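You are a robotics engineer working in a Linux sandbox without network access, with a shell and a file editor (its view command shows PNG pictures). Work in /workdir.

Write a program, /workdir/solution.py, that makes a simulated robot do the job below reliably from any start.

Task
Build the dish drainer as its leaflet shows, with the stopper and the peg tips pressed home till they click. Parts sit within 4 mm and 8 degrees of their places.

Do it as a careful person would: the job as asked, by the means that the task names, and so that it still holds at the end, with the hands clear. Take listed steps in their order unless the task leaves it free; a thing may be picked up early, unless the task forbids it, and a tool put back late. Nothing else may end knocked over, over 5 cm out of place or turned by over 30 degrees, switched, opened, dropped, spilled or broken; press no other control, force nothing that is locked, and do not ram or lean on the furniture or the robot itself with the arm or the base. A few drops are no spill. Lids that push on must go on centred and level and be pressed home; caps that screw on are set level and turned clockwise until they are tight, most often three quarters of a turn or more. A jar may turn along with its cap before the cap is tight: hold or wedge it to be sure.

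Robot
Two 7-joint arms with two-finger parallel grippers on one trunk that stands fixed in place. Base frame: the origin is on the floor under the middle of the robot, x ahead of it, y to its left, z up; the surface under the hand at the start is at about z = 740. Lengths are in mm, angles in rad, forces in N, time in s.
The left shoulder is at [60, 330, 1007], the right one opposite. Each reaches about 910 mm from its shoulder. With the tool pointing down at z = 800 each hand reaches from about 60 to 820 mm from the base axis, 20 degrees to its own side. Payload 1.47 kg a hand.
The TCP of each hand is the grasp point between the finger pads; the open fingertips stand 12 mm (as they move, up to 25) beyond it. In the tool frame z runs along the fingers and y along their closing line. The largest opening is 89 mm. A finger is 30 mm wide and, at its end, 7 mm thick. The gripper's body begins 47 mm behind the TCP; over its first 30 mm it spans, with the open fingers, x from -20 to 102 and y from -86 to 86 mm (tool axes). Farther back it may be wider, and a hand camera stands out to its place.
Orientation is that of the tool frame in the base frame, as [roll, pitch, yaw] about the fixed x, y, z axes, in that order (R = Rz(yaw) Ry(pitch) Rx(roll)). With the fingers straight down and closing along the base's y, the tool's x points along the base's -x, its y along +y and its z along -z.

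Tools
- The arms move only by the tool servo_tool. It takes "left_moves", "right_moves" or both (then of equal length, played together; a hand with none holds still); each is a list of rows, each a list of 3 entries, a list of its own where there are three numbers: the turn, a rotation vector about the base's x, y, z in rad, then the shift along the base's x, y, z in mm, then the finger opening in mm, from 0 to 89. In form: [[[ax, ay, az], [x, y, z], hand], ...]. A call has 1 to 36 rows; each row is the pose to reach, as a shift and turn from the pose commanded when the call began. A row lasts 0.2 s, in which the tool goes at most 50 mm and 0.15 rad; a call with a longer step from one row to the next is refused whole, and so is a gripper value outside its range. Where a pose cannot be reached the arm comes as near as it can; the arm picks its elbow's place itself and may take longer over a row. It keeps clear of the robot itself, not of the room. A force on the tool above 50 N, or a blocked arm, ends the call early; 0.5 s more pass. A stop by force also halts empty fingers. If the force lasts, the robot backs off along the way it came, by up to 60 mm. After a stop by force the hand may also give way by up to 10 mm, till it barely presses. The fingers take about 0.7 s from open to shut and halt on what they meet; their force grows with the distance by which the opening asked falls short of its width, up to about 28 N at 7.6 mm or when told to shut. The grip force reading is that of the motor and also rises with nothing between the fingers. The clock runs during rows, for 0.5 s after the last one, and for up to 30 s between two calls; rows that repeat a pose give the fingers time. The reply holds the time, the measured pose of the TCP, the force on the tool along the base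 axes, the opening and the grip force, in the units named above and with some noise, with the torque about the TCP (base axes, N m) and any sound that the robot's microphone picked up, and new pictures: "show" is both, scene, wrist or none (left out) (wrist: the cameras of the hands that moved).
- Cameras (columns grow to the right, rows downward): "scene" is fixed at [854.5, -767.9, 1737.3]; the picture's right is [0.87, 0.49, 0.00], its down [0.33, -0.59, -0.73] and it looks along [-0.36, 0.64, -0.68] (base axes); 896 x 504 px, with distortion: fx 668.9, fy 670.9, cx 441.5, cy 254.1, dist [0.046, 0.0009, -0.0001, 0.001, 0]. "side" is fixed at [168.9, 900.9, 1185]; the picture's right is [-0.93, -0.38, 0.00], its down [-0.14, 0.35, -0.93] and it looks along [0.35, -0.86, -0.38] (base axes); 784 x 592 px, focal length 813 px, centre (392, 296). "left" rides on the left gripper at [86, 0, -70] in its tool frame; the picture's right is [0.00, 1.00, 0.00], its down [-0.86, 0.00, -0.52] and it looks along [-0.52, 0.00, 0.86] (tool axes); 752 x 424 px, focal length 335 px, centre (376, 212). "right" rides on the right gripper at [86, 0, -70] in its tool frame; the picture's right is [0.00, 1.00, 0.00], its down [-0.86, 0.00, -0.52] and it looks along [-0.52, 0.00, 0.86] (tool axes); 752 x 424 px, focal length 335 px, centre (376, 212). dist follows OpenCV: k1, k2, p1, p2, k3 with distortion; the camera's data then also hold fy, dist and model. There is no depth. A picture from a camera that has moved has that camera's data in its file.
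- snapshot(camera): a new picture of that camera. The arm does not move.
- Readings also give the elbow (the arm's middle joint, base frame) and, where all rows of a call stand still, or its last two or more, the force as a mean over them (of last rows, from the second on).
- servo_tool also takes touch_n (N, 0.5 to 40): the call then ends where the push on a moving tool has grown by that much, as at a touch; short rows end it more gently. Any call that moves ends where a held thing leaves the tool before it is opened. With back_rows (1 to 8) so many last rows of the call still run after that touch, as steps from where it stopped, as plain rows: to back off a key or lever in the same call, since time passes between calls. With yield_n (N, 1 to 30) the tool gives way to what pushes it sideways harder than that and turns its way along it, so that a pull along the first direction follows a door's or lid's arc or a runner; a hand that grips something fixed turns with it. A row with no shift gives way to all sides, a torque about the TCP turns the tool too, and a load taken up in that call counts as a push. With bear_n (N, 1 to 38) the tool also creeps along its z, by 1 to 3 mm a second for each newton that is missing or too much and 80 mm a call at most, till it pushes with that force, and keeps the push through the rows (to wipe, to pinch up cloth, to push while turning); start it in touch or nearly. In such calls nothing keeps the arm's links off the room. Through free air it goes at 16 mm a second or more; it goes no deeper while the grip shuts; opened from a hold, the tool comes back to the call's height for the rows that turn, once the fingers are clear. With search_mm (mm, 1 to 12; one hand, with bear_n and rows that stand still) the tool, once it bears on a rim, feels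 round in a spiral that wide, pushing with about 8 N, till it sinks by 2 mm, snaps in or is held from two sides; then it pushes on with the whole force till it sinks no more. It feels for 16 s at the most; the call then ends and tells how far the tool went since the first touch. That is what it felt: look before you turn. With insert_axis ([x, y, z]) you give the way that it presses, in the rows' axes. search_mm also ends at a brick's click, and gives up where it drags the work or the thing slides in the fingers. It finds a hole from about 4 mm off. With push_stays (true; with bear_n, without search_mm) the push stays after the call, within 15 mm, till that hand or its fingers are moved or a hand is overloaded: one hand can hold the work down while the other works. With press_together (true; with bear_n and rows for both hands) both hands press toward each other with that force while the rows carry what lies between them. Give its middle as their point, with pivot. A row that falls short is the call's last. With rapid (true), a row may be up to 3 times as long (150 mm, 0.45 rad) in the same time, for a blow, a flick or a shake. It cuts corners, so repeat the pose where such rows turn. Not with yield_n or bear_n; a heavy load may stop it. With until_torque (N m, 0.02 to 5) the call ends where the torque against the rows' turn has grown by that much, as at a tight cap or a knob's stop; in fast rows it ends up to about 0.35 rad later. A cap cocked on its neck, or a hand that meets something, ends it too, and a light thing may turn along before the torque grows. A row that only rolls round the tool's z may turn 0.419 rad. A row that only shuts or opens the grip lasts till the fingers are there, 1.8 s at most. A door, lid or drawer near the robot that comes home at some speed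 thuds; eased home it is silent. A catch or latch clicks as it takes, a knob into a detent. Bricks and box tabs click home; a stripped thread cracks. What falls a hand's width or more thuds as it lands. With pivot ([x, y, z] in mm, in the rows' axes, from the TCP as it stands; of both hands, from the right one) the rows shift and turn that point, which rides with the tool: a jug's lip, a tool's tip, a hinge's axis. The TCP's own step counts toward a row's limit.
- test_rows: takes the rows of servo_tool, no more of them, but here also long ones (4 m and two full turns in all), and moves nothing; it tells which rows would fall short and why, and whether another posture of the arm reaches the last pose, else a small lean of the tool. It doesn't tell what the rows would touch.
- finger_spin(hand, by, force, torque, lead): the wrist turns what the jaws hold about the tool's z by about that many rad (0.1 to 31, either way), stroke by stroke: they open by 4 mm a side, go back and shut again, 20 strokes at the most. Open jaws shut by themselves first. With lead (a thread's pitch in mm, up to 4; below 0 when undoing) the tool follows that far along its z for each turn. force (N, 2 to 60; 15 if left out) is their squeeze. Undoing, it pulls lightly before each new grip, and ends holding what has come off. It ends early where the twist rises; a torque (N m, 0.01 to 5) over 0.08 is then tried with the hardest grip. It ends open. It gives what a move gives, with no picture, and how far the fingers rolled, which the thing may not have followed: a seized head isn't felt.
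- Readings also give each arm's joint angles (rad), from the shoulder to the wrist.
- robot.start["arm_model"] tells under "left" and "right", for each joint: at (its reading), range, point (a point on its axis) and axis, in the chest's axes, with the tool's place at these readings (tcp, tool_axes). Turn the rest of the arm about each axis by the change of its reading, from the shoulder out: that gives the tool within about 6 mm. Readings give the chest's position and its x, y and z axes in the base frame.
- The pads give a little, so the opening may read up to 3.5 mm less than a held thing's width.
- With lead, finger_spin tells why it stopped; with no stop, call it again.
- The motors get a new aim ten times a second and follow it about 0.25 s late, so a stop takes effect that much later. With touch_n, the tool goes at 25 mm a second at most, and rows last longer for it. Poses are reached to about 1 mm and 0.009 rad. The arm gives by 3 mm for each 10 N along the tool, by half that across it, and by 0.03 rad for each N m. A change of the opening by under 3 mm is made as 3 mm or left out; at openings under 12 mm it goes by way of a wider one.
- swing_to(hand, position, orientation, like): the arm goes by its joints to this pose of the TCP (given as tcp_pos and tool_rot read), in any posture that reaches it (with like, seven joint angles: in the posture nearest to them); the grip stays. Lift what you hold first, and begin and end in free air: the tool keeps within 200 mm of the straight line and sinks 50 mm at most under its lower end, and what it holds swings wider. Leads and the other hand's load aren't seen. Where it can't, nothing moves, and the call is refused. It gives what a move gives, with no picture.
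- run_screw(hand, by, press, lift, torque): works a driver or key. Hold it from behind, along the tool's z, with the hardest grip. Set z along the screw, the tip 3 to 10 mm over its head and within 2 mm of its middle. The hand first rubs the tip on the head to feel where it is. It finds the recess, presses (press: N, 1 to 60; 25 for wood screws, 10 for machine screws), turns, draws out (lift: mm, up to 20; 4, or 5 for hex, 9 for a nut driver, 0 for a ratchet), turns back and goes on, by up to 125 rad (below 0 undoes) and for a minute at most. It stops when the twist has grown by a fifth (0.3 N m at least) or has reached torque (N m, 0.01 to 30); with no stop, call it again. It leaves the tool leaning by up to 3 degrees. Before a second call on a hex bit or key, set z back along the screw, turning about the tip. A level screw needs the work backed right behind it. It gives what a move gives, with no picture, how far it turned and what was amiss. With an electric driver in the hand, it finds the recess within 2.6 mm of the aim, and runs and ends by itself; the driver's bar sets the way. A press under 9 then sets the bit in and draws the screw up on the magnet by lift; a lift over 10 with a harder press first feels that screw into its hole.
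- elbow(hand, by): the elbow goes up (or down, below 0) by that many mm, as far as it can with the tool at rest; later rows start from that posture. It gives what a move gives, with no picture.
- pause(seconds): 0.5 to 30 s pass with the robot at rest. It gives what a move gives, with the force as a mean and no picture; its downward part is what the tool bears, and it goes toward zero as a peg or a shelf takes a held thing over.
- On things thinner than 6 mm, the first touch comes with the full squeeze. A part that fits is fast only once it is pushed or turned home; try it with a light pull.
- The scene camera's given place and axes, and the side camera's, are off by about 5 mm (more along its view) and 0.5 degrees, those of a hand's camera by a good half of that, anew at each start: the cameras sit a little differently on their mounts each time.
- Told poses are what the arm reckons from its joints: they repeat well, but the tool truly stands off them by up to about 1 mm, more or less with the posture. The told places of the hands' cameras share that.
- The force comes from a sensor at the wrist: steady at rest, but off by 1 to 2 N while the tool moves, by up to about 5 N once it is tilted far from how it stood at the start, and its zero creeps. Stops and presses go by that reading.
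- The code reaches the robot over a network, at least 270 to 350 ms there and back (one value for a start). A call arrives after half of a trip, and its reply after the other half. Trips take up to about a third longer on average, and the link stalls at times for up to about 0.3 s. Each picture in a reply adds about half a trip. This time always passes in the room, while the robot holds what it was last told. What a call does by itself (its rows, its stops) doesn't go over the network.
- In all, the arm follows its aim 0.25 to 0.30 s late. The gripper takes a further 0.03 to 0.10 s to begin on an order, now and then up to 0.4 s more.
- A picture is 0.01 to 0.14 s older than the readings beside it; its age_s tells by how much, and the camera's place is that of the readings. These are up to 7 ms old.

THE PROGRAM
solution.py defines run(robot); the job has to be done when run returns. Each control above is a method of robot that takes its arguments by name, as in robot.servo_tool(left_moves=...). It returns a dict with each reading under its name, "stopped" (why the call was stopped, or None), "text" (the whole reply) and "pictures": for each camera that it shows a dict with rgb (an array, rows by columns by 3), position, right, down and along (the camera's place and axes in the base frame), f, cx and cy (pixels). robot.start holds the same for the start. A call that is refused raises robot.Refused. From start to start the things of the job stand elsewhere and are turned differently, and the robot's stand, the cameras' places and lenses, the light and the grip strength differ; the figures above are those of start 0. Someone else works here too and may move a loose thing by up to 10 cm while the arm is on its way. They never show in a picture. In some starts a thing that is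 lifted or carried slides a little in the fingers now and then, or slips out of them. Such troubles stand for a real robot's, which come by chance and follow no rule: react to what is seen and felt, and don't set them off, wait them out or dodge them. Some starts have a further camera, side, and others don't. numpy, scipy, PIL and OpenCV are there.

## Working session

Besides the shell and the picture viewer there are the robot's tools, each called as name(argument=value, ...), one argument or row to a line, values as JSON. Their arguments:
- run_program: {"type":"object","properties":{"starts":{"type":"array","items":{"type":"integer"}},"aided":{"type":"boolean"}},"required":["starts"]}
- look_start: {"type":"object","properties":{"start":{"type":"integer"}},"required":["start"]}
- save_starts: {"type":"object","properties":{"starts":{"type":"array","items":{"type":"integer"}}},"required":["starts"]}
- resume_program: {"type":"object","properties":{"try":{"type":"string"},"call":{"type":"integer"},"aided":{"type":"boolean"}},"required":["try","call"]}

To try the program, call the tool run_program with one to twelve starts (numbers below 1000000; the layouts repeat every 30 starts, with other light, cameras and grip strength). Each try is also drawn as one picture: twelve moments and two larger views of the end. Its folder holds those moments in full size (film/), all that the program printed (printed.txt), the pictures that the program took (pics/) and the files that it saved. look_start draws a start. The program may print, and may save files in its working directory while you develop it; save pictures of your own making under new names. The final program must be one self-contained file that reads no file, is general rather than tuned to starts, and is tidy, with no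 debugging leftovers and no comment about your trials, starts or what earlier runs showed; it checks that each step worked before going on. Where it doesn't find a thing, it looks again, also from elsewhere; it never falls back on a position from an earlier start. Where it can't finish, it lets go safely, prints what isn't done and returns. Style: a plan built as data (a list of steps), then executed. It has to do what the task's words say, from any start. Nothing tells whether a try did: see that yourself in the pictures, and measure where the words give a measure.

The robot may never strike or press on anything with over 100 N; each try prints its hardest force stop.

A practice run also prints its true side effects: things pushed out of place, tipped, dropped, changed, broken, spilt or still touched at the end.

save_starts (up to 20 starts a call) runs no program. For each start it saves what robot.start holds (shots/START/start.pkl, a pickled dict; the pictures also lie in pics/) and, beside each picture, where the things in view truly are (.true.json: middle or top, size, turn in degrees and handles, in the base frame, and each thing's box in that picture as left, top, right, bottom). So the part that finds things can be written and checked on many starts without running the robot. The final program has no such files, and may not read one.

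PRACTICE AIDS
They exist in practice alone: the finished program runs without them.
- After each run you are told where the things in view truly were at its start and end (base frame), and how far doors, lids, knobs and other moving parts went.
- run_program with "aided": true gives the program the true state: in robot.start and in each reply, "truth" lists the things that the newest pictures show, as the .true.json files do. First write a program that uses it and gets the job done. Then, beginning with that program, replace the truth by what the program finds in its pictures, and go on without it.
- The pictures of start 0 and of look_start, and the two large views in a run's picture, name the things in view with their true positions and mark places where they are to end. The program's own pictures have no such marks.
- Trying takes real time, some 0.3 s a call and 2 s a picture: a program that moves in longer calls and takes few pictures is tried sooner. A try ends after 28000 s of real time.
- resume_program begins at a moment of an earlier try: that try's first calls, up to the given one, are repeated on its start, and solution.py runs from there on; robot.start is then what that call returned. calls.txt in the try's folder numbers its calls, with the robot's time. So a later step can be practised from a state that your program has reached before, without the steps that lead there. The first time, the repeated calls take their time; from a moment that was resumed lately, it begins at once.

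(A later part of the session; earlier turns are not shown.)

```bash
cd /workdir; wc -l src/*; cat src/70_job.py
```

```text
    24 src/00_head.py
   149 src/10_geometry.py
   369 src/20_parts.py
   357 src/30_vision.py
   195 src/40_hand.py
    28 src/50_plan.py
   168 src/60_room.py
   227 src/65_choice.py
   583 src/70_job.py
  2100 total
# ---------------------------------------------------------------- the job

LOOKOUTS = [np.array([x, y, TABLE_Z]) for x in (420, 740) for y in (0, -320, 320)]


class Job:
    def __init__(self, robot):
        self.robot = robot
        self.hands = left, right = Hand(robot, "left", 1), Hand(robot, "right", -1)
        left.other, right.other = right, left
        self.room, self.tray, self.placed = Room(), None, {}

    def load(self, hand):
        return next(iter(self.room.carried_by(hand)), None)

    def way(self, hand, target):
        if not self.tray:
            return [target]
        load = self.load(hand)
        return self.room.route(hand, hand.aim, target, max(hand.opening, hand.asked), load, load and load.local)

    def park(self, hand):
        for _ in range(6):
            if hand.is_at(hand.home):
                return
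            try:
                hand.follow(self.way(hand, hand.home))
                return hand.unwind()
            except Stuck:
                self.sidestep(hand)
        raise Stuck(f"the {hand.name} hand cannot get home")

    def sidestep(self, hand):
        """Take a step that a stuck arm can still take, towards home if possible."""
        load = self.load(hand)
        cloud, boxes = self.room.obstacles(hand, load), [box.moved(load.local) for box in load.kind.solids] if load else []
        steps = [shift(*way) @ hand.aim for way in circle(100, 0, n=8)] + hand.poses([hand.home], 150)[0][:1]
        for step in sorted(steps, key=lambda T: norm(T[:3, 3] - hand.home[:3, 3])):
            if all(hand.clearance(T, hand.asked, cloud, boxes) > 5 for T in hand.poses([step], 10)[0]) and hand.can_follow([step]):
                return hand.move(step)

    def travel(self, hand, target):
        if not self.load(hand.other):
            self.park(hand.other)
        if hand.wound and not self.load(hand):
            self.park(hand)
        way = self.way(hand, target)
        if way and not hand.can_follow(way):
            self.park(hand)
            way = self.way(hand, target)
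        hand.follow(way)

    def try_travel(self, hand, target, margin=15):
        """Go to a pose if that is in reach and clear by this margin. Tells whether the hand is there."""
        load = self.load(hand)
        if min(hand.reach(target)) < 0 or hand.clearance(target, max(hand.opening, hand.asked), self.room.obstacles(hand, load)) < margin:
            return False
        with suppress(Trouble):
            if hand.wound and not load:
                self.park(hand)
            for _ in range(2):
                way = self.way(hand, target)
                if not way or hand.can_follow(way):
                    hand.follow(way)
                    return True
                if hand.is_at(hand.home):
                    break
                self.park(hand)
        return False

    def look_at(self, hand, point, distance, heading=0.0, tilt=0.0):
        self.travel(hand, hand.within_reach(hand.viewpoint(point, distance, heading, tilt * DEG)))
        return hand.look()

    def review(self, point, distance):
        """Pictures of a point from up to four sides, taken from this distance where there is room for it."""
        hand, views = min(self.hands, key=lambda h: norm(h.shoulder - point)), []
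        try:
            self.park(hand.other)
        except Trouble:
            hand = hand.other
        hand.asked = 89.0
        for spin, tilt in ((0, 31), (60, 8), (-60, 8), (20, 55)):
            heading = hand.facing(point) + hand.side * spin * DEG
            for farther in (0, 50, 100, 160):
                tool = hand.within_reach(hand.viewpoint(point, distance + farther, heading, tilt * DEG))
                if self.try_travel(hand, tool, 25):
                    views.append(hand.look())
                    break
        return views

    def survey(self):
        """Find the tray and everything around it."""
        room, views = self.room, []
        for hand in self.hands:
            hand.asked = 14.0
            self.park(hand)
        for heading in (0, -20, 20):
            views += [self.look_at(hand, (x, y * hand.side, TABLE_Z), distance, heading * DEG, tilt) for hand in self.hands
                      for x, y, distance, tilt in ((400, 370, 400, 31), (400, 150, 400, 31), (700, 130, 430, 51), (700, 340, 430, 51))]
            self.tray = room.spot(TRAY, Survey(views, *WORK_AREA), np.arange(-125, -55, 1.0) * DEG, leniency=1.6)
            if self.tray:
                break
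        else:
            raise Trouble("the tray is nowhere to be seen")
        for hand in self.hands[::-1]:
            views += self.calibrate(hand, views)
        behind = apply(self.tray.T, (0, 200, 0))[:2]
        room.spot(LEAFLET, Survey(views, behind - (130, 230), behind + (260, 230)), yaw_of(self.tray.T) + np.arange(-30, 30, 1.0) * DEG)
        for point in [None] + LOOKOUTS:
            survey = Survey(views if point is None else self.review(point, 330), *WORK_AREA)
            for kind, wanted in STOCK:
                for _ in range(wanted - len(room.all(kind))):
                    room.spot(kind, survey)
            if all(len(room.all(kind)) == wanted for kind, wanted in STOCK):
                return

    def calibrate(self, hand, earlier):
        middle = self.tray.T[:3, 3]
        views = [self.look_at(hand, middle, distance, hand.facing(middle) + hand.side * spin * DEG, tilt)
                 for distance, spin, tilt in ((310, -95, 0), (300, -30, 25), (310, 95, 0), (330, 20, 55))]
        self.tray.T = fit(TRAY, self.tray.T, views + [view for view in earlier if view.hand is hand], doubt(5, 1, 0.1, 1),
                          mount_sigma=(3, 3, 3, 0.006, 0.006, 0.006)).T
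        return views

    def model_tray(self):
        """The holder covers the rim of its seat; from then on the parts on the tray count among its edges."""
        edges = [replace(edge, pieces=[apply(thing.local, piece) for piece in edge.pieces])
                 for thing in self.placed.values() if thing.kind in (RAIL, HOLDER, PEG) for edge in thing.kind.edges]
        self.tray.kind = replace(TRAY, edges=TRAY.edges[:-1] + edges) if HOLDER_STEP in self.placed else TRAY

    def follow_tray(self, view):
        seen = fit(self.tray.kind, self.tray.T, [view], doubt(1, 0.2, yaw=0.2), hiding=self.room.boxes(self.tray))
        if seen.count >= 100 and seen.support >= (0.6 if self.tray.kind is TRAY else 0.5):
            self.tray.T = seen.T
        elif seen.count >= 200 and seen.support < 0.25:
            raise Trouble("the tray is not where it was")

    def check_tray(self):
        """Measure the tray anew from several sides, and give the pictures."""
        tray, views = self.tray, self.review(self.tray.T[:3, 3], 340)
        if views:
            for spread in (5, 1.5):
                found = self.room.refresh(tray, views, doubt(spread, yaw=spread / 3))
            print("  tray", xyy(tray.T), round(found.support, 2), found.count)  #D
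            if found.disproves(TRAY):
                self.room.revise(views, tray.T[:3, 3])
        return views

    def view_from_aside(self, hand, point):
        """A list with a picture of a point at a hand, taken along its closing line by the other hand; empty if none can be had."""
        other, options = hand.other, []
        for distance, side, angle, (about, tilt) in product((320, 390, 460), (1, -1), (50, 75, 120), ((0, -20), (180, 80))):
            tool = other.viewpoint(point, distance, heading_of(hand.T) + (side * angle + about) * DEG, tilt * DEG)
            options.append((distance / 100 + abs(angle - 90) / 45 + self.room.strain(other, tool, 0), tool))
        for cost, tool in sorted(options, key=lambda option: option[0]):
            if cost < math.inf and self.try_travel(other, tool):
                view = other.look()
                seen = fit(self.tray.kind, self.tray.T, [view], doubt(1.5, 0.5, yaw=0.3), hiding=self.room.boxes(self.tray))
                if seen.proves(TRAY):
                    view.tool = self.tray.T @ inverse(seen.T) @ view.tool
                self.park(other)
                return [view]
        return []

    def goal(self, step):
        """The place of a step's part, going by the parts that it rests on."""
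        nominal = self.tray.T @ step.place
        offs = [untwist(inverse(nominal) @ self.placed[under].T @ inverse(under.place) @ step.place)
                for under in step.on if under in self.placed]
        return nominal @ twist(np.mean(offs, axis=0)) if offs else nominal

    def is_home(self, step, thing):
        off = inverse(self.goal(step) @ step.kind.middle) @ thing.T @ step.kind.middle
        askew = abs(wrap(yaw_of(off), math.pi)) if step.kind.folds else 0
        return norm(off[:2, 3]) < 4 and abs(off[2, 3]) < 2.5 and max(askew, lean_of(off)) < 7 * DEG

    def recognise(self, thing, views):
        """Look for a part in the free places of the racks and of the tray. Tells whether it is in one."""
        room, kind = self.room, thing.kind
        seats = [(rack, rack.T @ half @ local) for rack in room.things for k, local in RACKED.get(rack.kind, ()) if k is kind
                 for half in rack.kind.turns()]
        seats += [(self.tray, self.goal(step)) for step in PLAN if step.kind is kind and step not in self.placed]
        fits = [(fit(kind, T, views, doubt(0.7, 3, 1.5, 0.5 * bool(kind.folds)), hiding=room.boxes()), host) for host, T in seats
                if all(norm(other.T[:3, 3] - T[:3, 3]) > 10 for other in room.all(kind))]
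        found, host = max(fits, key=lambda pair: pair[0].merit(), default=(Fit(thing.T), None))
        if found.is_sure():
            thing.attach(host)
            thing.T = found.T
        return found.is_sure()

    def inspect(self, kind, T):
        """Look from close by how a part lies, and give the fit."""
        room, thing = self.room, Thing(kind, T)
        room.things.append(thing)
        views = self.review(thing.middle(), max(190, 1.4 * kind.size))
        room.things.remove(thing)
        if not views:
            return Fit(T)
        guesses = [T, T @ kind.flip]
        if kind.small:
            guesses += [upright(*thing.middle(), yaw * DEG) @ turn(y=lean * DEG) @ inverse(kind.middle)
                        for lean in (0, 45, 90, 115) for yaw in (range(0, 360, 30) if lean else [0])]
        found = room.settle(thing, views, guesses, 2.5)
        frame = shift(*apply(found.T, kind.middle[:3, 3]))
        flat = fit(kind, kind.laid_flat(found.T), views, doubt(1.5, 1.5, yaw=1.5), frame, room.boxes())
        print("   inspected", xyy(found.T @ kind.middle), round(found.support, 2), found.count, 'flat', round(flat.support,2))  #D
        if found.count and flat.support > found.support - 0.04:
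            found = flat
        NOTES.append((kind.name,found.T,[v.n for v in views],[(t.kind.name,t.T) for t in room.things]))  #D
        return replace(found, T=found.T @ kind.flip) if kind.reversible and found.T[2, 2] < 0 else found

    def search(self, thing):
        """Look for a part around its last place, then all over the table. Tells whether it was found."""
        room, best = self.room, Fit(thing.T)
        thing.attach(None)
        room.things = [other for other in room.things if other is not thing]
        for point in [np.r_[thing.middle()[:2], TABLE_Z]] + LOOKOUTS:
            views = self.review(point, 350)
            if not views:
                continue
            room.revise(views, point)
            views = [view.ignoring(room.things) for view in views]
            NOTES.append((thing.kind.name,thing.T,[v.n for v in views],[(t.kind.name,t.T) for t in room.things]))  #D
            if self.recognise(thing, views):
                break
            hunch = room.discover(thing, views, point)
            if hunch.proves(thing.kind):
                best = max(best, self.inspect(thing.kind, hunch.T), key=Fit.merit)
            if best.is_sure():
                thing.T = best.T
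                break
        else:
            thing.T = best.T
            if not best.proves(thing.kind, 0.85):
                print(f"  Setback: the {thing.kind.name} is nowhere to be seen.")
                return False
        room.things.append(thing)
        print("  FOUND", thing.kind.name, xyy(thing.T @ thing.kind.middle), thing.host and thing.host.kind.name)  #D
        for step in PLAN:
            if step.kind is thing.kind and step not in self.placed and self.is_home(step, thing):
                thing.attach(self.tray)
                self.placed[step] = thing
        return True

    def loose(self, kind):
        """The parts still to be placed: first those fallen onto the tray, then those that stand ready, then the rest."""
        def rank(thing):
            x, y, _ = apply(inverse(self.tray.T), thing.middle())
            return 0 if abs(x) < 200 and abs(y) < 130 else 1 if thing.stands() else 2

        things = [thing for thing in self.room.all(kind) if thing not in self.placed.values()]
        return sorted(things, key=lambda thing: (rank(thing), thing.T[0, 3]))

    def choose(self, step):
        """The part to take for a step, and how; where there is no way, the part to look for."""
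        things, options = self.loose(step.kind), []
        for thing in things:
            handling = Planner(self.room, self.hands, thing, self.goal(step), step.entry).first()
            if handling and handling.cost < 28:
                return thing, handling
            options += [(thing, handling)] if handling else []
        missing = things[0] if things else Thing(step.kind, self.tray.T)
        return min(options, key=lambda option: option[1].cost, default=(missing, None))

    def handle(self, step, thing, handling):
        """One go at a part. Whatever comes of it, the hands are empty afterwards."""
        attempts = [Attempt(self, step, thing, handling)]
        try:
            if handling.way is not None:
                attempts[0].push(handling.way)
            elif handling.rest is not None:
                attempts[0].pick()
                attempts[0].berth = handling.rest
            else:
                attempts[0].pick()
                while attempts[-1].turn is None:
                    attempts.append(attempts[-1].offer(last=len(attempts) > 1))
                    attempts[-1].pick(giver=attempts[-2])
                attempts[-1].put()
                attempts[-1].let_go()
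                self.placed[step] = thing
        except (Trouble, self.robot.Refused) as trouble:
            print(f"  Setback: {trouble}.")
        for attempt in attempts[::-1]:
            with suppress(Trouble, self.robot.Refused):
                attempt.leave()

    def carry_out(self, step):
        """Have goes at a step till it is done, and look for the part anew after each that fails."""
< truncated lines 302-323 >
...n = self.room.refresh(thing, views, doubt(0.5, 0.7, 1, 0.5))
            print("  audit", step.words[:9], round(seen.support, 2), seen.count, (untwist(inverse(self.goal(step)) @ thing.T) * (1, 1, 1, 57.3, 57.3, 57.3)).round(1))  #D
            if seen.disproves(step.kind, 1.5) or not self.is_home(step, thing):
                del self.placed[step]
                self.search(thing)


NUDGES = sorted(product(1.3 * np.arange(-3, 4), 1.3 * np.arange(-2, 3), 1.6 * np.arange(-2, 3)),
                key=lambda n: n[0] ** 2 + 1.5 * n[1] ** 2 + 0.5 * n[2] ** 2)[:15]
SETTLING = np.array([0.8, 0.5, 0.8, 0.1 * DEG, 0.7 * DEG, 0.1 * DEG])


class Attempt:
    """One hand's go at a part: it takes it, and puts it at its place or passes it on."""

    def __init__(self, job, step, thing, handling):
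        self.job, self.room, self.step, self.thing, self.kind = job, job.room, step, thing, thing.kind
        self.hand, self.grasp, self.turn = handling.hand, handling.grasp, handling.place
        self.lift, self.least_ends = self.kind.lift(self.grasp), 0.45 if self.kind.small else 0.6
        self.held = self.seen_as = inverse(self.grasp.tool)
        self.at_part, self.taken_at, self.berth = False, None, None
        thing.T = thing.T @ handling.pick
        self.upright = self.grasp.usual and handling.meeting is None
        print("  pick", self.hand.name, 'usual' if self.grasp.usual else 'PUSH %s' % handling.way.round() if handling.way is not None else 'RELAY %s' % xyy(handling.rest) if handling.rest is not None else 'ODD', xyy(self.grasp.tool), round(handling.cost, 1), round(math.degrees(heading_of(self.on_part()))), 'pass' if self.turn is None else '')  #D

    def on_part(self, back=0.0):
        """The tool's pose for the grasp, drawn back by so much."""
        T = self.thing.T
        if not self.upright:
            return T @ self.grasp.backed(back)
        return raised(pose((T @ self.grasp.tool)[:3, 3], (level(T) @ self.grasp.tool)[:3, :3]), back)

    def over_goal(self, height):
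        """The tool's pose that holds the part so high over its place."""
        return raised(self.job.goal(self.step) @ self.turn @ inverse(self.thing.local), height)

    def height(self):
        return self.thing.T[2, 3] - self.job.goal(self.step)[2, 3]

    def holds(self):
        return max(self.grasp.width - 4.5, 1.2) < self.hand.opening < self.grasp.width + 1.5

    def check_hold(self):
        if not self.holds():
            raise Trouble(f"the {self.kind.name} has left the fingers")

    def bad_grasp(self, words):
        """The trouble to raise where another grasp should be tried."""
        self.room.shunned.append((self.hand, self.taken_at))
        return Trouble(words)

    def confirm(self):
        """Check that the part is where it was, and measure it."""
        room, thing, views = self.room, self.thing, [self.hand.look()]
        kind, host, before, frame = thing.kind, thing.host, thing.T, shift(*thing.middle())
        if host is self.hand.other:
            gone = room.refresh(thing, views, doubt(1.2, 1.2, 0.7, 0.7), frame).disproves(kind)
        elif host:
            gone = not room.refresh(host, views, doubt(1, yaw=0.3)).proves(host.kind)
            gone &= room.refresh(thing, views, doubt(0.4, lean=0.5, yaw=0.5)).disproves(kind)
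        else:
            gone = room.refresh(thing, views, doubt(2, yaw=1.5), None if thing.stands() else frame).disproves(kind)
            gone |= norm(untwist(inverse(before) @ thing.T) / doubt(3, 3, 3, 2)) > (1 if thing.stands() else 1.7)
        if gone:
            raise Trouble(f"the {kind.name} is not where it was")

    def approach(self):
        hand = self.hand
        hand.asked, self.taken_at = self.grasp.opening, self.on_part()
        try:
            self.job.travel(hand, hand.within_reach(self.on_part(max(self.lift, 60))))
        except Trouble as trouble:
            raise self.bad_grasp(str(trouble))
        self.confirm()
        hand.move(self.on_part(self.lift))
        self.at_part = True
        if not hand.feel(self.on_part(), 6) and (self.upright or norm(hand.T[:3, 3] - self.on_part()[:3, 3]) > 2):
            raise self.bad_grasp("the fingers met something")

    def push(self, way):
        self.thing.pushes += 1
        self.approach()
        self.hand.feel(shift(*way) @ self.hand.aim, 6)
        self.thing.T = self.hand.T @ inverse(self.grasp.tool)

    def pick(self, giver=None):
        hand, thing = self.hand, self.thing
        self.approach()
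        self.confirm()
        hand.grip(self.grasp.width - 12, level(thing.T) @ self.grasp.tool if self.upright else self.on_part())
        print("  gripped", hand.opening, hand.force)  #D
        if not self.holds():
            raise self.bad_grasp(f"the fingers did not close on the {self.kind.name}")
        rise, self.berth = self.lift if thing.stands() else 5, None if giver else thing.T
        thing.host, thing.local = hand, self.held
        if giver:
            giver.release()
        elif not hand.feel(raised(hand.aim, rise), 15):
            raise self.bad_grasp(f"the {self.kind.name} does not come free")
        self.check_hold()

    def measure_odd(self):
        """Find how a part sits in an odd grasp. Tells whether that is about as believed."""
        thing, view, before = self.thing, self.hand.look(), self.thing.T
        self.check_hold()
        pinch = view.tool @ shift(z=fingertip(self.grasp.width) - 4)
        guesses = [pinch @ turn(*axis * angle * DEG) @ inverse(pinch) @ before for axis in (AHEAD, SIDEWAYS) for angle in range(-42, 43, 6)]
        fits = [fit(self.kind, T, [view], doubt(1.5, 1.5, 2, 2), pinch, self.room.boxes(thing)) for T in guesses]
        found = max(fits, key=lambda f: f.merit() - norm(rotvec(inverse(before) @ f.T)) / 7)
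        print("  odd", (untwist(inverse(pinch) @ found.T @ inverse(before) @ pinch) * (1, 1, 1, 57.3, 57.3, 57.3)).round(1), round(found.support, 2), found.count)  #D
        if found.is_sure():
            thing.T = found.T
        return norm(rotvec(inverse(before) @ thing.T)) < 8 * DEG

    def offer(self, last):
        """Hold the part out to the other hand, and give that hand's attempt."""
        job, hand, thing = self.job, self.hand, self.thing
        job.park(hand.other)
        for _ in range(2):
            planner = Planner(self.room, job.hands, thing, job.goal(self.step), self.step.entry)
            for handling in planner.passes(hand, replace(self.grasp, tool=inverse(thing.local)), 2 * planner.LIMIT, last)[:5]:
                arrived = job.try_travel(hand, planner.lowered(handling, thing.local))
                self.check_hold()
                if arrived and not self.measure_odd():
                    break
                if arrived and hand.other.can_follow([thing.T @ handling.pick @ handling.grasp.backed(by) for by in (60, 0)]):
                    return Attempt(job, self.step, thing, handling)
                self.room.shunned.append((hand, handling.meeting))
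        raise self.bad_grasp(f"the {self.kind.name} cannot be passed on")

    def measure(self):
        """Look at the part and its place. Tells whether it still sits in the fingers as it did."""
        thing, view = self.thing, self.hand.look()
        self.check_hold()
        self.job.follow_tray(view)
        for under in self.step.on:
            self.room.refresh(self.job.placed[under], [view], doubt(0.3, 0.3, 0.3, 0.2))
        seen = fit(thing.kind, view.tool @ self.held, [view], SETTLING, view.tool, self.room.boxes(thing))
        thing.T = seen.T
        slide = norm(untwist(thing.local @ inverse(self.seen_as)) / SETTLING)
        return seen.ends >= self.least_ends and slide < (3.2 if thing.kind is HOLDER else 2.2)

    def measure_afresh(self):
        """Find how a part that has slid sits now, with the help of the other hand's camera."""
        hand, thing, kind = self.hand, self.thing, self.kind
        hand.feel(hand.within_reach(raised(hand.aim, max(0, self.step.entry + 45 - self.height()))), 15)
        aside = [] if kind.small else self.job.view_from_aside(hand, apply(thing.T, (0, 0, 0.3 * kind.height)))
        own = hand.look()
        self.check_hold()
        frame, hiding = upright(*own.tool[:3, 3], heading_of(own.tool)), self.room.boxes(thing)
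        gripped = inverse(frame) @ own.tool @ inverse(self.grasp.tool)
        sigma = SETTLING * ((0.6, 1, 2, 1, 1, 1) if kind.small else (1.5, 1, 2, 2, 2, 2))
        sigma += 0 if self.grasp.usual else doubt(0.7, 0, 1, 1)
        fits = [fit(kind, frame @ shift(z=-down) @ turn(y=swing * DEG) @ gripped, [own] + aside, sigma, frame, hiding)
                for down in range(-3, 25, 3) for swing in ([0] if kind.small else range(-18, 19, 3))]
        best = max(fits, key=lambda f: f.support + f.ends / 2 - norm(untwist(inverse(frame) @ f.T @ inverse(gripped)) / SETTLING) / 400)
        if not best.proves(kind):
            raise Trouble(f"it is not clear how the {kind.name} sits in the fingers")
        thing.T = best.T
        print("  afresh", len(aside), (untwist(thing.local @ self.grasp.tool) * (1, 1, 1, 57.3, 57.3, 57.3)).round(1), round(best.support, 2), round(best.ends, 2))  #D
        alone = fit(kind, thing.T, [own], SETTLING, own.tool, hiding)
        self.held, self.seen_as, self.least_ends = thing.local, inverse(own.tool) @ alone.T, min(self.least_ends, 0.6 * alone.ends)

    def line_up(self):
        """Bring the part close over its place. Tells whether it sits in the fingers as believed."""
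        entry, heading = self.step.entry, heading_of(self.over_goal(0))
        back = 15 if self.kind.small else 0
        self.job.travel(self.hand, shift(-back * math.cos(heading), -back * math.sin(heading)) @ self.over_goal(entry + 25))
        return self.measure() and self.hand.feel(self.over_goal(entry + 3), 3) | (self.height() < entry + 5) and self.measure()

    def enter(self, nudges):
        """Lower the part gently, at one nudge after the other. Tells whether it went in."""
        hand, step = self.hand, self.step
        length = step.kind.skin[:, :2].max()
        for ahead, aside, swing in nudges if step.kind.folds else nudges[:1]:
            near = upright(*self.job.goal(step)[:3, 3], heading_of(hand.T)) @ shift(x=length)
            nudge = near @ upright(ahead, aside, 0, swing / (2 * length)) @ inverse(near)
            hand.move(nudge @ self.over_goal(max(self.height(), step.entry + 2.5)))
            free = hand.feel(nudge @ self.over_goal(step.entry - 5), 3, step=1)
            print("  probe", free, round(self.height() - step.entry, 1), hand.force, (inverse(self.job.goal(self.step)) @ self.thing.T)[:2, 3].round(1))  #D
            if not step.kind.folds and len(nudges) > 1 and self.height() > step.entry - 2:
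                hand.press(step.press, search_mm=5)
                print("  searched", round(self.height() - step.entry, 1), hand.force, (inverse(self.job.goal(self.step)) @ self.thing.T)[:2, 3].round(1))  #D
            self.check_hold()
            if self.height() < step.entry - 2:
                return True
            if self.height() > step.entry + 3:
                return False
            hand.move(raised(hand.aim, 3))
        return False

    def seat(self):
        """Push the part home. Tells whether it got there."""
        hand, step = self.hand, self.step
        if "snap" not in hand.heard and hand.feel(raised(hand.aim, -self.height() - 12), 8, step=3):
            return step.clicks and "snap" in hand.heard
        print("  touch at", round(self.height(), 1), hand.force, (inverse(self.job.goal(step)) @ self.thing.T)[:2, 3].round(1))  #D
        for force in (step.press, 1.25 * step.press):
            if "snap" in hand.heard if step.clicks else abs(self.height()) < 2.5:
                return True
            hand.press(force)
            print("  pressed to", round(self.height(), 1), hand.force, hand.heard)  #D
            if step.clicks and abs(self.height()) > 6:
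                break
        return "snap" in hand.heard if step.clicks else self.height() < 0.3 * step.entry

    def put(self):
        self.hand.heard = ""
        for go in range(4):
            if go:
                self.measure_afresh()
            if self.line_up() and self.enter(NUDGES if go else NUDGES[:1]) and self.seat():
                return
        raise Trouble(f"the {self.kind.name} does not go home")

    def release(self):
        """Open the fingers and draw them clear of the part."""
        hand = self.hand
        hand.grip(self.grasp.opening)
        if self.thing.host is hand:
            self.thing.attach(None)
            if not self.upright:
                hand.move(raised(hand.aim, 4))
        back = raised(hand.aim, self.lift) if self.upright else hand.aim @ inverse(self.grasp.tool) @ self.grasp.backed(self.lift + 15)
        self.at_part = False
        hand.move(back if min(hand.reach(back)) > -3 else hand.within_reach(back))

    def let_go(self):
        """Leave the part at its place, and check that it stays there."""
        job, step, thing = self.job, self.step, self.thing
        self.release()
        thing.attach(job.tray)
        thing.T = job.goal(step)
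        seen = self.room.refresh(thing, [self.hand.look()], doubt(0.7, 1.5, 1, 1))
        off = untwist(inverse(job.tray.T @ step.place) @ thing.T)  #D
        print("  rests", off[:3].round(1), np.degrees(off[3:]).round(1), round(seen.support, 2))  #D
        if step.clicks:
            thing.T = job.goal(step)
        elif seen.disproves(self.kind, 1.4) or not job.is_home(step, thing):
            raise Trouble(f"the {self.kind.name} is not seen at its place")

    def leave(self):
        """Let go safely. A part that is still held is set down, on its berth if possible."""
        hand, thing = self.hand, self.thing
        if thing.host is hand:
            hand.grip(hand.asked)
            if self.holds():
                hand.feel(hand.within_reach(raised(hand.aim, max(0, self.step.entry + 25 - self.height()))), 15)
                if self.berth is not None:
                    self.job.try_travel(hand, raised(self.berth @ inverse(thing.local), self.lift), 0)
                hand.feel(raised(hand.aim, TABLE_Z - 2 - lowest(self.kind.solids, thing.T)), 4)
        if self.at_part:
            self.release()


def run(robot):
    job = Job(robot)
    try:
        job.survey()
        for _ in range(2):
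            for step in PLAN:
                job.carry_out(step)
            job.audit()
            if len(job.placed) == len(PLAN):
                break
    except (Trouble, robot.Refused) as trouble:
        print(f"Stopped: {trouble}.")
    for hand in job.hands:
        with suppress(Trouble, robot.Refused):
            job.park(hand)
    undone = [step.words for step in PLAN if step not in job.placed]
    print(f"Not done: {'; '.join(undone)}." if undone else "The dish drainer is built.")
```

```bash
cd /workdir; sed -n 298,328p src/70_job.py; cat src/00_head.py src/40_hand.py src/50_plan.py
```

```text
            idle = 0 if handling else idle + 1
            if handling:
                self.handle(step, thing, handling)
            else:
                print(f"  Setback: there is no {step.kind.name} that can be taken.")
            if step not in self.placed:
                self.check_tray()
                if not self.search(thing) and not handling:
                    return

    def audit(self):
        """Look at all that has been placed once more."""
        views = self.check_tray()
        for step, thing in list(self.placed.items()):
            seen = self.room.refresh(thing, views, doubt(0.5, 0.7, 1, 0.5))
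            print("  audit", step.words[:9], round(seen.support, 2), seen.count, (untwist(inverse(self.goal(step)) @ thing.T) * (1, 1, 1, 57.3, 57.3, 57.3)).round(1))  #D
            if seen.disproves(step.kind, 1.5) or not self.is_home(step, thing):
                del self.placed[step]
                self.search(thing)


NUDGES = sorted(product(1.3 * np.arange(-3, 4), 1.3 * np.arange(-2, 3), 1.6 * np.arange(-2, 3)),
                key=lambda n: n[0] ** 2 + 1.5 * n[1] ** 2 + 0.5 * n[2] ** 2)[:15]
SETTLING = np.array([0.8, 0.5, 0.8, 0.1 * DEG, 0.7 * DEG, 0.1 * DEG])


class Attempt:
    """One hand's go at a part: it takes it, and puts it at its place or passes it on."""

    def __init__(self, job, step, thing, handling):
        self.job, self.room, self.step, self.thing, self.kind = job, job.room, step, thing, thing.kind
"""Builds the dish drainer in the order of its leaflet.

The hand cameras find the parts by matching edge models, and are themselves calibrated
on the tray. PLAN lists the steps. For each, a grasp is chosen that is in reach and clear
of everything, the part is picked up, measured in the fingers together with its place,
pushed home by feel, and looked at once more. Lengths are in mm, angles in rad, forces in N.
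"""
import copy
import math
from contextlib import suppress
from dataclasses import dataclass, field, replace
from functools import cached_property
from itertools import islice, product

import cv2
import numpy as np
from scipy import fft, ndimage
from scipy.spatial import KDTree
from scipy.spatial.transform import Rotation

TABLE_Z = 740.0
DEG = math.pi / 180


# ---------------------------------------------------------------- the hands

class Trouble(Exception):
    """Something did not go as planned."""


class Stuck(Trouble):
    """An arm cannot go on from where it is."""


def heading_of(tool):
    """The way a tool's camera side faces, from its closing line."""
    return math.atan2(tool[0, 1], -tool[1, 1])


def raised(T, by):
    return shift(z=by) @ T


class Hand:
    """An arm with its gripper and camera. T is the measured pose of its tool, aim the commanded one."""

    def __init__(self, robot, name, side):
        self.robot, self.name, self.side = robot, name, side
        start = robot.start
        self.shoulder = np.add(start["chest position"], start["arm_model"][name]["point"][0])
        self.heard, self.other = "", None
        self.read(start)
        self.aim, self.asked = self.T, min(self.opening, 89.0)
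        camera = start["pictures"][name]
        axes = Rotation.from_matrix(np.array([camera["right"], camera["down"], camera["along"]]).T)
        self.mount = inverse(self.T) @ pose(camera["position"], axes.as_matrix())
        self.home = upright(*self.shoulder + (250, 215 * side, 10), 40 * DEG * side) @ FINGERS_DOWN

    def read(self, reply):
        def reading(name):
            return np.array(reply[f"{self.name}_{name}"], float)

        self.T = pose(reading("tcp_pos"), Rotation.from_euler("xyz", reading("tool_rot")).as_matrix())
        self.opening, self.force = float(reading("opening")), reading("ft_force")
        self.elbow, joints = reading("elbow"), reading("joint angles")
        forearm = self.wrist(self.T) - self.elbow
        self.wound = max(abs(joints[0]), abs(joints[2]), abs(joints[4])) > 1.45 or joints[5] < 0
        rough = math.atan2(forearm[1], forearm[0]) + self.side * joints[6]
        self.heading = rough + wrap(heading_of(self.T) - rough)
        self.heard += " " + str(reply.get("heard", ""))

    def boxes(self):
        return ([box.moved(self.T) for box in finger_boxes(self.opening) + body_boxes(self.opening)]
                + [Box.along(self.wrist(self.T), self.elbow, 55)])

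    @staticmethod
    def wrist(tool):
        return apply(tool, (0, 0, -247))

    def facing(self, point):
        x, y, _ = point - self.shoulder
        return math.atan2(y, x)

    def bearing(self, tool):
        return self.facing(self.wrist(tool))

    def spin(self, tool):
        """How far the wrist is wound from its middle."""
        return wrap(heading_of(tool) - self.bearing(tool))

    def reach(self, tool):
        """How far the arm is from being stretched, and from being folded up."""
        x, y, z = apply(inverse(tool), self.shoulder) + (0, 0, 247)
        span = math.hypot(math.hypot(x, y) - 76, z)
        return 644 - span, span - 235

    def within_reach(self, tool):
        """The nearest pose at the same height that the arm reaches with ease."""
        for _ in range(60):
            far, near = self.reach(tool)
            if min(far, near) > 8:
                break
            tool = shift(*unit((tool[:3, 3] - self.shoulder) * (1, 1, 0)) * math.copysign(5, far - near)) @ tool
        return tool

    def leg(self, start, heading, end):
        """The pose as a function of the share of the way, and the turn in all. The wrist never winds past its end."""
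        swing = wrap(heading_of(end) - heading)
        if abs(swing) > 0.3:
            swing = self.bearing(end) + self.spin(end) - heading
        lean = rotvec(inverse(start) @ turn(z=-swing) @ end)

        def at(share):
            rotation = (turn(z=share * swing) @ start @ turn(*share * lean))[:3, :3]
            return pose(start[:3, 3] + share * (end[:3, 3] - start[:3, 3]), rotation)

        return at, swing, abs(swing) + norm(lean)

    def poses(self, waypoints, step, start=None):
        """Poses along the waypoints, at most step apart: a list for each leg."""
        here, heading = (self.aim, self.heading) if start is None else (start, self.bearing(start) + self.spin(start))
        legs = []
        for there in waypoints:
            at, swing, angle = self.leg(here, heading, there)
            n = 1 + int((norm(there[:3, 3] - here[:3, 3]) + 110 * angle) / step)
            legs.append([at((k + 1) / n) for k in range(n)])
            here, heading = there, heading + swing
        return legs

    def rows(self, poses):
        return [[rotvec(T @ inverse(self.aim)).tolist(), (T[:3, 3] - self.aim[:3, 3]).tolist(), self.asked] for T in poses]

    def can_follow(self, waypoints):
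        poses = sum(self.poses(waypoints, 200), [])
        rows, last = self.rows(poses), np.zeros(3)
        for row in rows:
            axis = unit(np.array(row[0]))
            last = row[0] + axis * 2 * math.pi * round((last - row[0]) @ axis / (2 * math.pi))
            row[0] = last.tolist()
        return "fall short" not in self.robot.test_rows(**{f"{self.name}_moves": rows[:36]})["text"]

    def play(self, poses, **options):
        """One call of the servo. Tells whether it ran to its end."""
        reply = self.robot.servo_tool(**{f"{self.name}_moves": self.rows(poses)}, **options)
        self.read(reply)
        off = untwist(inverse(poses[-1]) @ self.T)
        if reply["stopped"] or "bear_n" in options or norm(off[:3]) > 3 or norm(off[3:]) > 0.03:
            self.aim = self.T
        else:
            self.aim = poses[-1] @ twist(0.2 * off) if norm(self.force) < 3 else poses[-1]
        return not reply["stopped"]

    def is_at(self, target):
        return norm(self.T[:3, 3] - target[:3, 3]) < 4 and norm(rotvec(inverse(target) @ self.T)) < 0.04

    def move(self, target, step=45.0):
        """Go straight to a pose through free air, easing in and out."""
        for _ in range(2):
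            at, _, angle = self.leg(self.aim, self.heading, target)
            distance = norm(target[:3, 3] - self.aim[:3, 3])
            calls = 1 + int(max(angle / 2.8, distance / (21 * step)))
            n = 1 + int(1.5 * max(distance / step, angle / 0.14) / calls)
            shares = np.minimum(np.arange(1, n + 2) / n, 1)
            for k in range(calls):
                if not self.play([at((k + s * s * (3 - 2 * s)) / calls) for s in shares]):
                    raise Trouble(f"the {self.name} hand was stopped on its way")
            if self.is_at(target):
                return
        raise Stuck(f"the {self.name} hand fell short of its aim")

    def follow(self, waypoints):
        for waypoint in waypoints:
            self.move(waypoint)

    def feel(self, target, force, step=4.0):
        """Go slowly to a pose. Tells whether it got there without meeting this force."""
        at = self.leg(self.aim, self.heading, target)[0]
        n = min(36, 1 + int(norm(target[:3, 3] - self.aim[:3, 3]) / step))
        return self.play([at((k + 1) / n) for k in range(n)], touch_n=force)

    def press(self, force, **options):
        """Bear straight down with this force, and ease off again."""
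        self.play([self.aim] * 7, bear_n=force, insert_axis=[0, 0, -1], **options)

    def grip(self, opening, at=None):
        self.asked = float(min(max(opening, 0), 89))
        self.play([self.aim if at is None else at] * 4)

    def look(self):
        return View(self, self.robot.snapshot(camera=self.name)["pictures"][self.name])

    def viewpoint(self, target, distance, heading=0.0, tilt=0.0):
        """The tool pose from which the camera looks straight at a point."""
        tool = turn(z=heading) @ turn(y=-tilt) @ FINGERS_DOWN
        return shift(*target - apply(tool @ self.mount, (0, 0, distance))) @ tool

    def unwind(self):
        """At home, take the posture from which the most is in reach."""
        with suppress(self.robot.Refused):
            self.read(self.robot.swing_to(
                hand=self.name, position=self.home[:3, 3].tolist(), like=[-0.7, -0.3, 0, 2.15, 0, 1.25, 0],
                orientation=Rotation.from_matrix(self.home[:3, :3]).as_euler("xyz").tolist()))
        self.aim = self.home

    def clearance(self, tool, opening, cloud, load=()):
        """The least distance between a cloud of points and the hand, its load and its forearm at this pose."""
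        local = apply(inverse(tool), cloud)
        boxes = finger_boxes(opening) + body_boxes(opening) + list(load)
        ahead = max(box.T[2, 3] + norm(box.half) for box in boxes)
        near = local[(np.abs(local[:, :2]) < 160).all(axis=1) & (local[:, 2] < ahead + 30)]
        gap = min([40.0] + [box.distance(near).min() for box in boxes if len(near)])
        wrist = self.wrist(tool)
        high, arm = cloud[cloud[:, 2] > min(wrist[2], self.shoulder[2]) - 110] - wrist, self.shoulder - wrist
        if len(high):
            along = np.clip(high @ arm / (arm @ arm), 0, 1)
            gap = min(gap, np.linalg.norm(high - along[:, None] * arm, axis=1).min() - 65)
        return float(gap)


# ---------------------------------------------------------------- the plan

@dataclass(eq=False)
class Step:
    """Put a part at its place on the tray. It meets its seat entry above that; on lists the steps it rests on."""
    words: str
    kind: Kind
    place: np.ndarray
    entry: float
    on: tuple = ()
    press: float = 12.0
    clicks: bool = False


STOPPER_STEP = Step("stopper in the drain", STOPPER, upright(*DRAIN, 5.5), 4.7, press=30, clicks=True)
RAIL_STEPS = tuple(Step(f"rail {k + 1} on its pins", RAIL, upright(RAIL_X, y, FLOOR), 14) for k, y in enumerate((RAIL_Y, -RAIL_Y)))
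HOOP_STEPS = tuple(Step(f"hoop {k + 1} in the rails", HOOP, upright(RAIL_X + x, 0, FLOOR, math.pi / 2), 20, RAIL_STEPS)
                   for k, x in enumerate(HOLES))
HOLDER_STEP = Step("cutlery holder in its seat", HOLDER, upright(*SEAT, FLOOR, math.pi / 2), 9.5)
DIVIDER_STEPS = tuple(Step(f"divider {k + 1} in the holder", DIVIDER, HOLDER_STEP.place @ upright(x, 0, 4.3, math.pi / 2), 96, (HOLDER_STEP,))
                      for k, x in enumerate((18, -18)))
PEG_STEPS = tuple(Step(f"peg {k + 1} in its socket", PEG, upright(*p, FLOOR), 23) for k, p in enumerate(SOCKETS))
TIP_STEPS = tuple(Step(f"tip {k + 1} on its peg", TIP, peg.place @ shift(z=102), 13, (peg,), press=30, clicks=True)
                  for k, peg in enumerate(PEG_STEPS))

PLAN = [STOPPER_STEP, *RAIL_STEPS, *HOOP_STEPS, HOLDER_STEP, *DIVIDER_STEPS, *PEG_STEPS, *TIP_STEPS]
```

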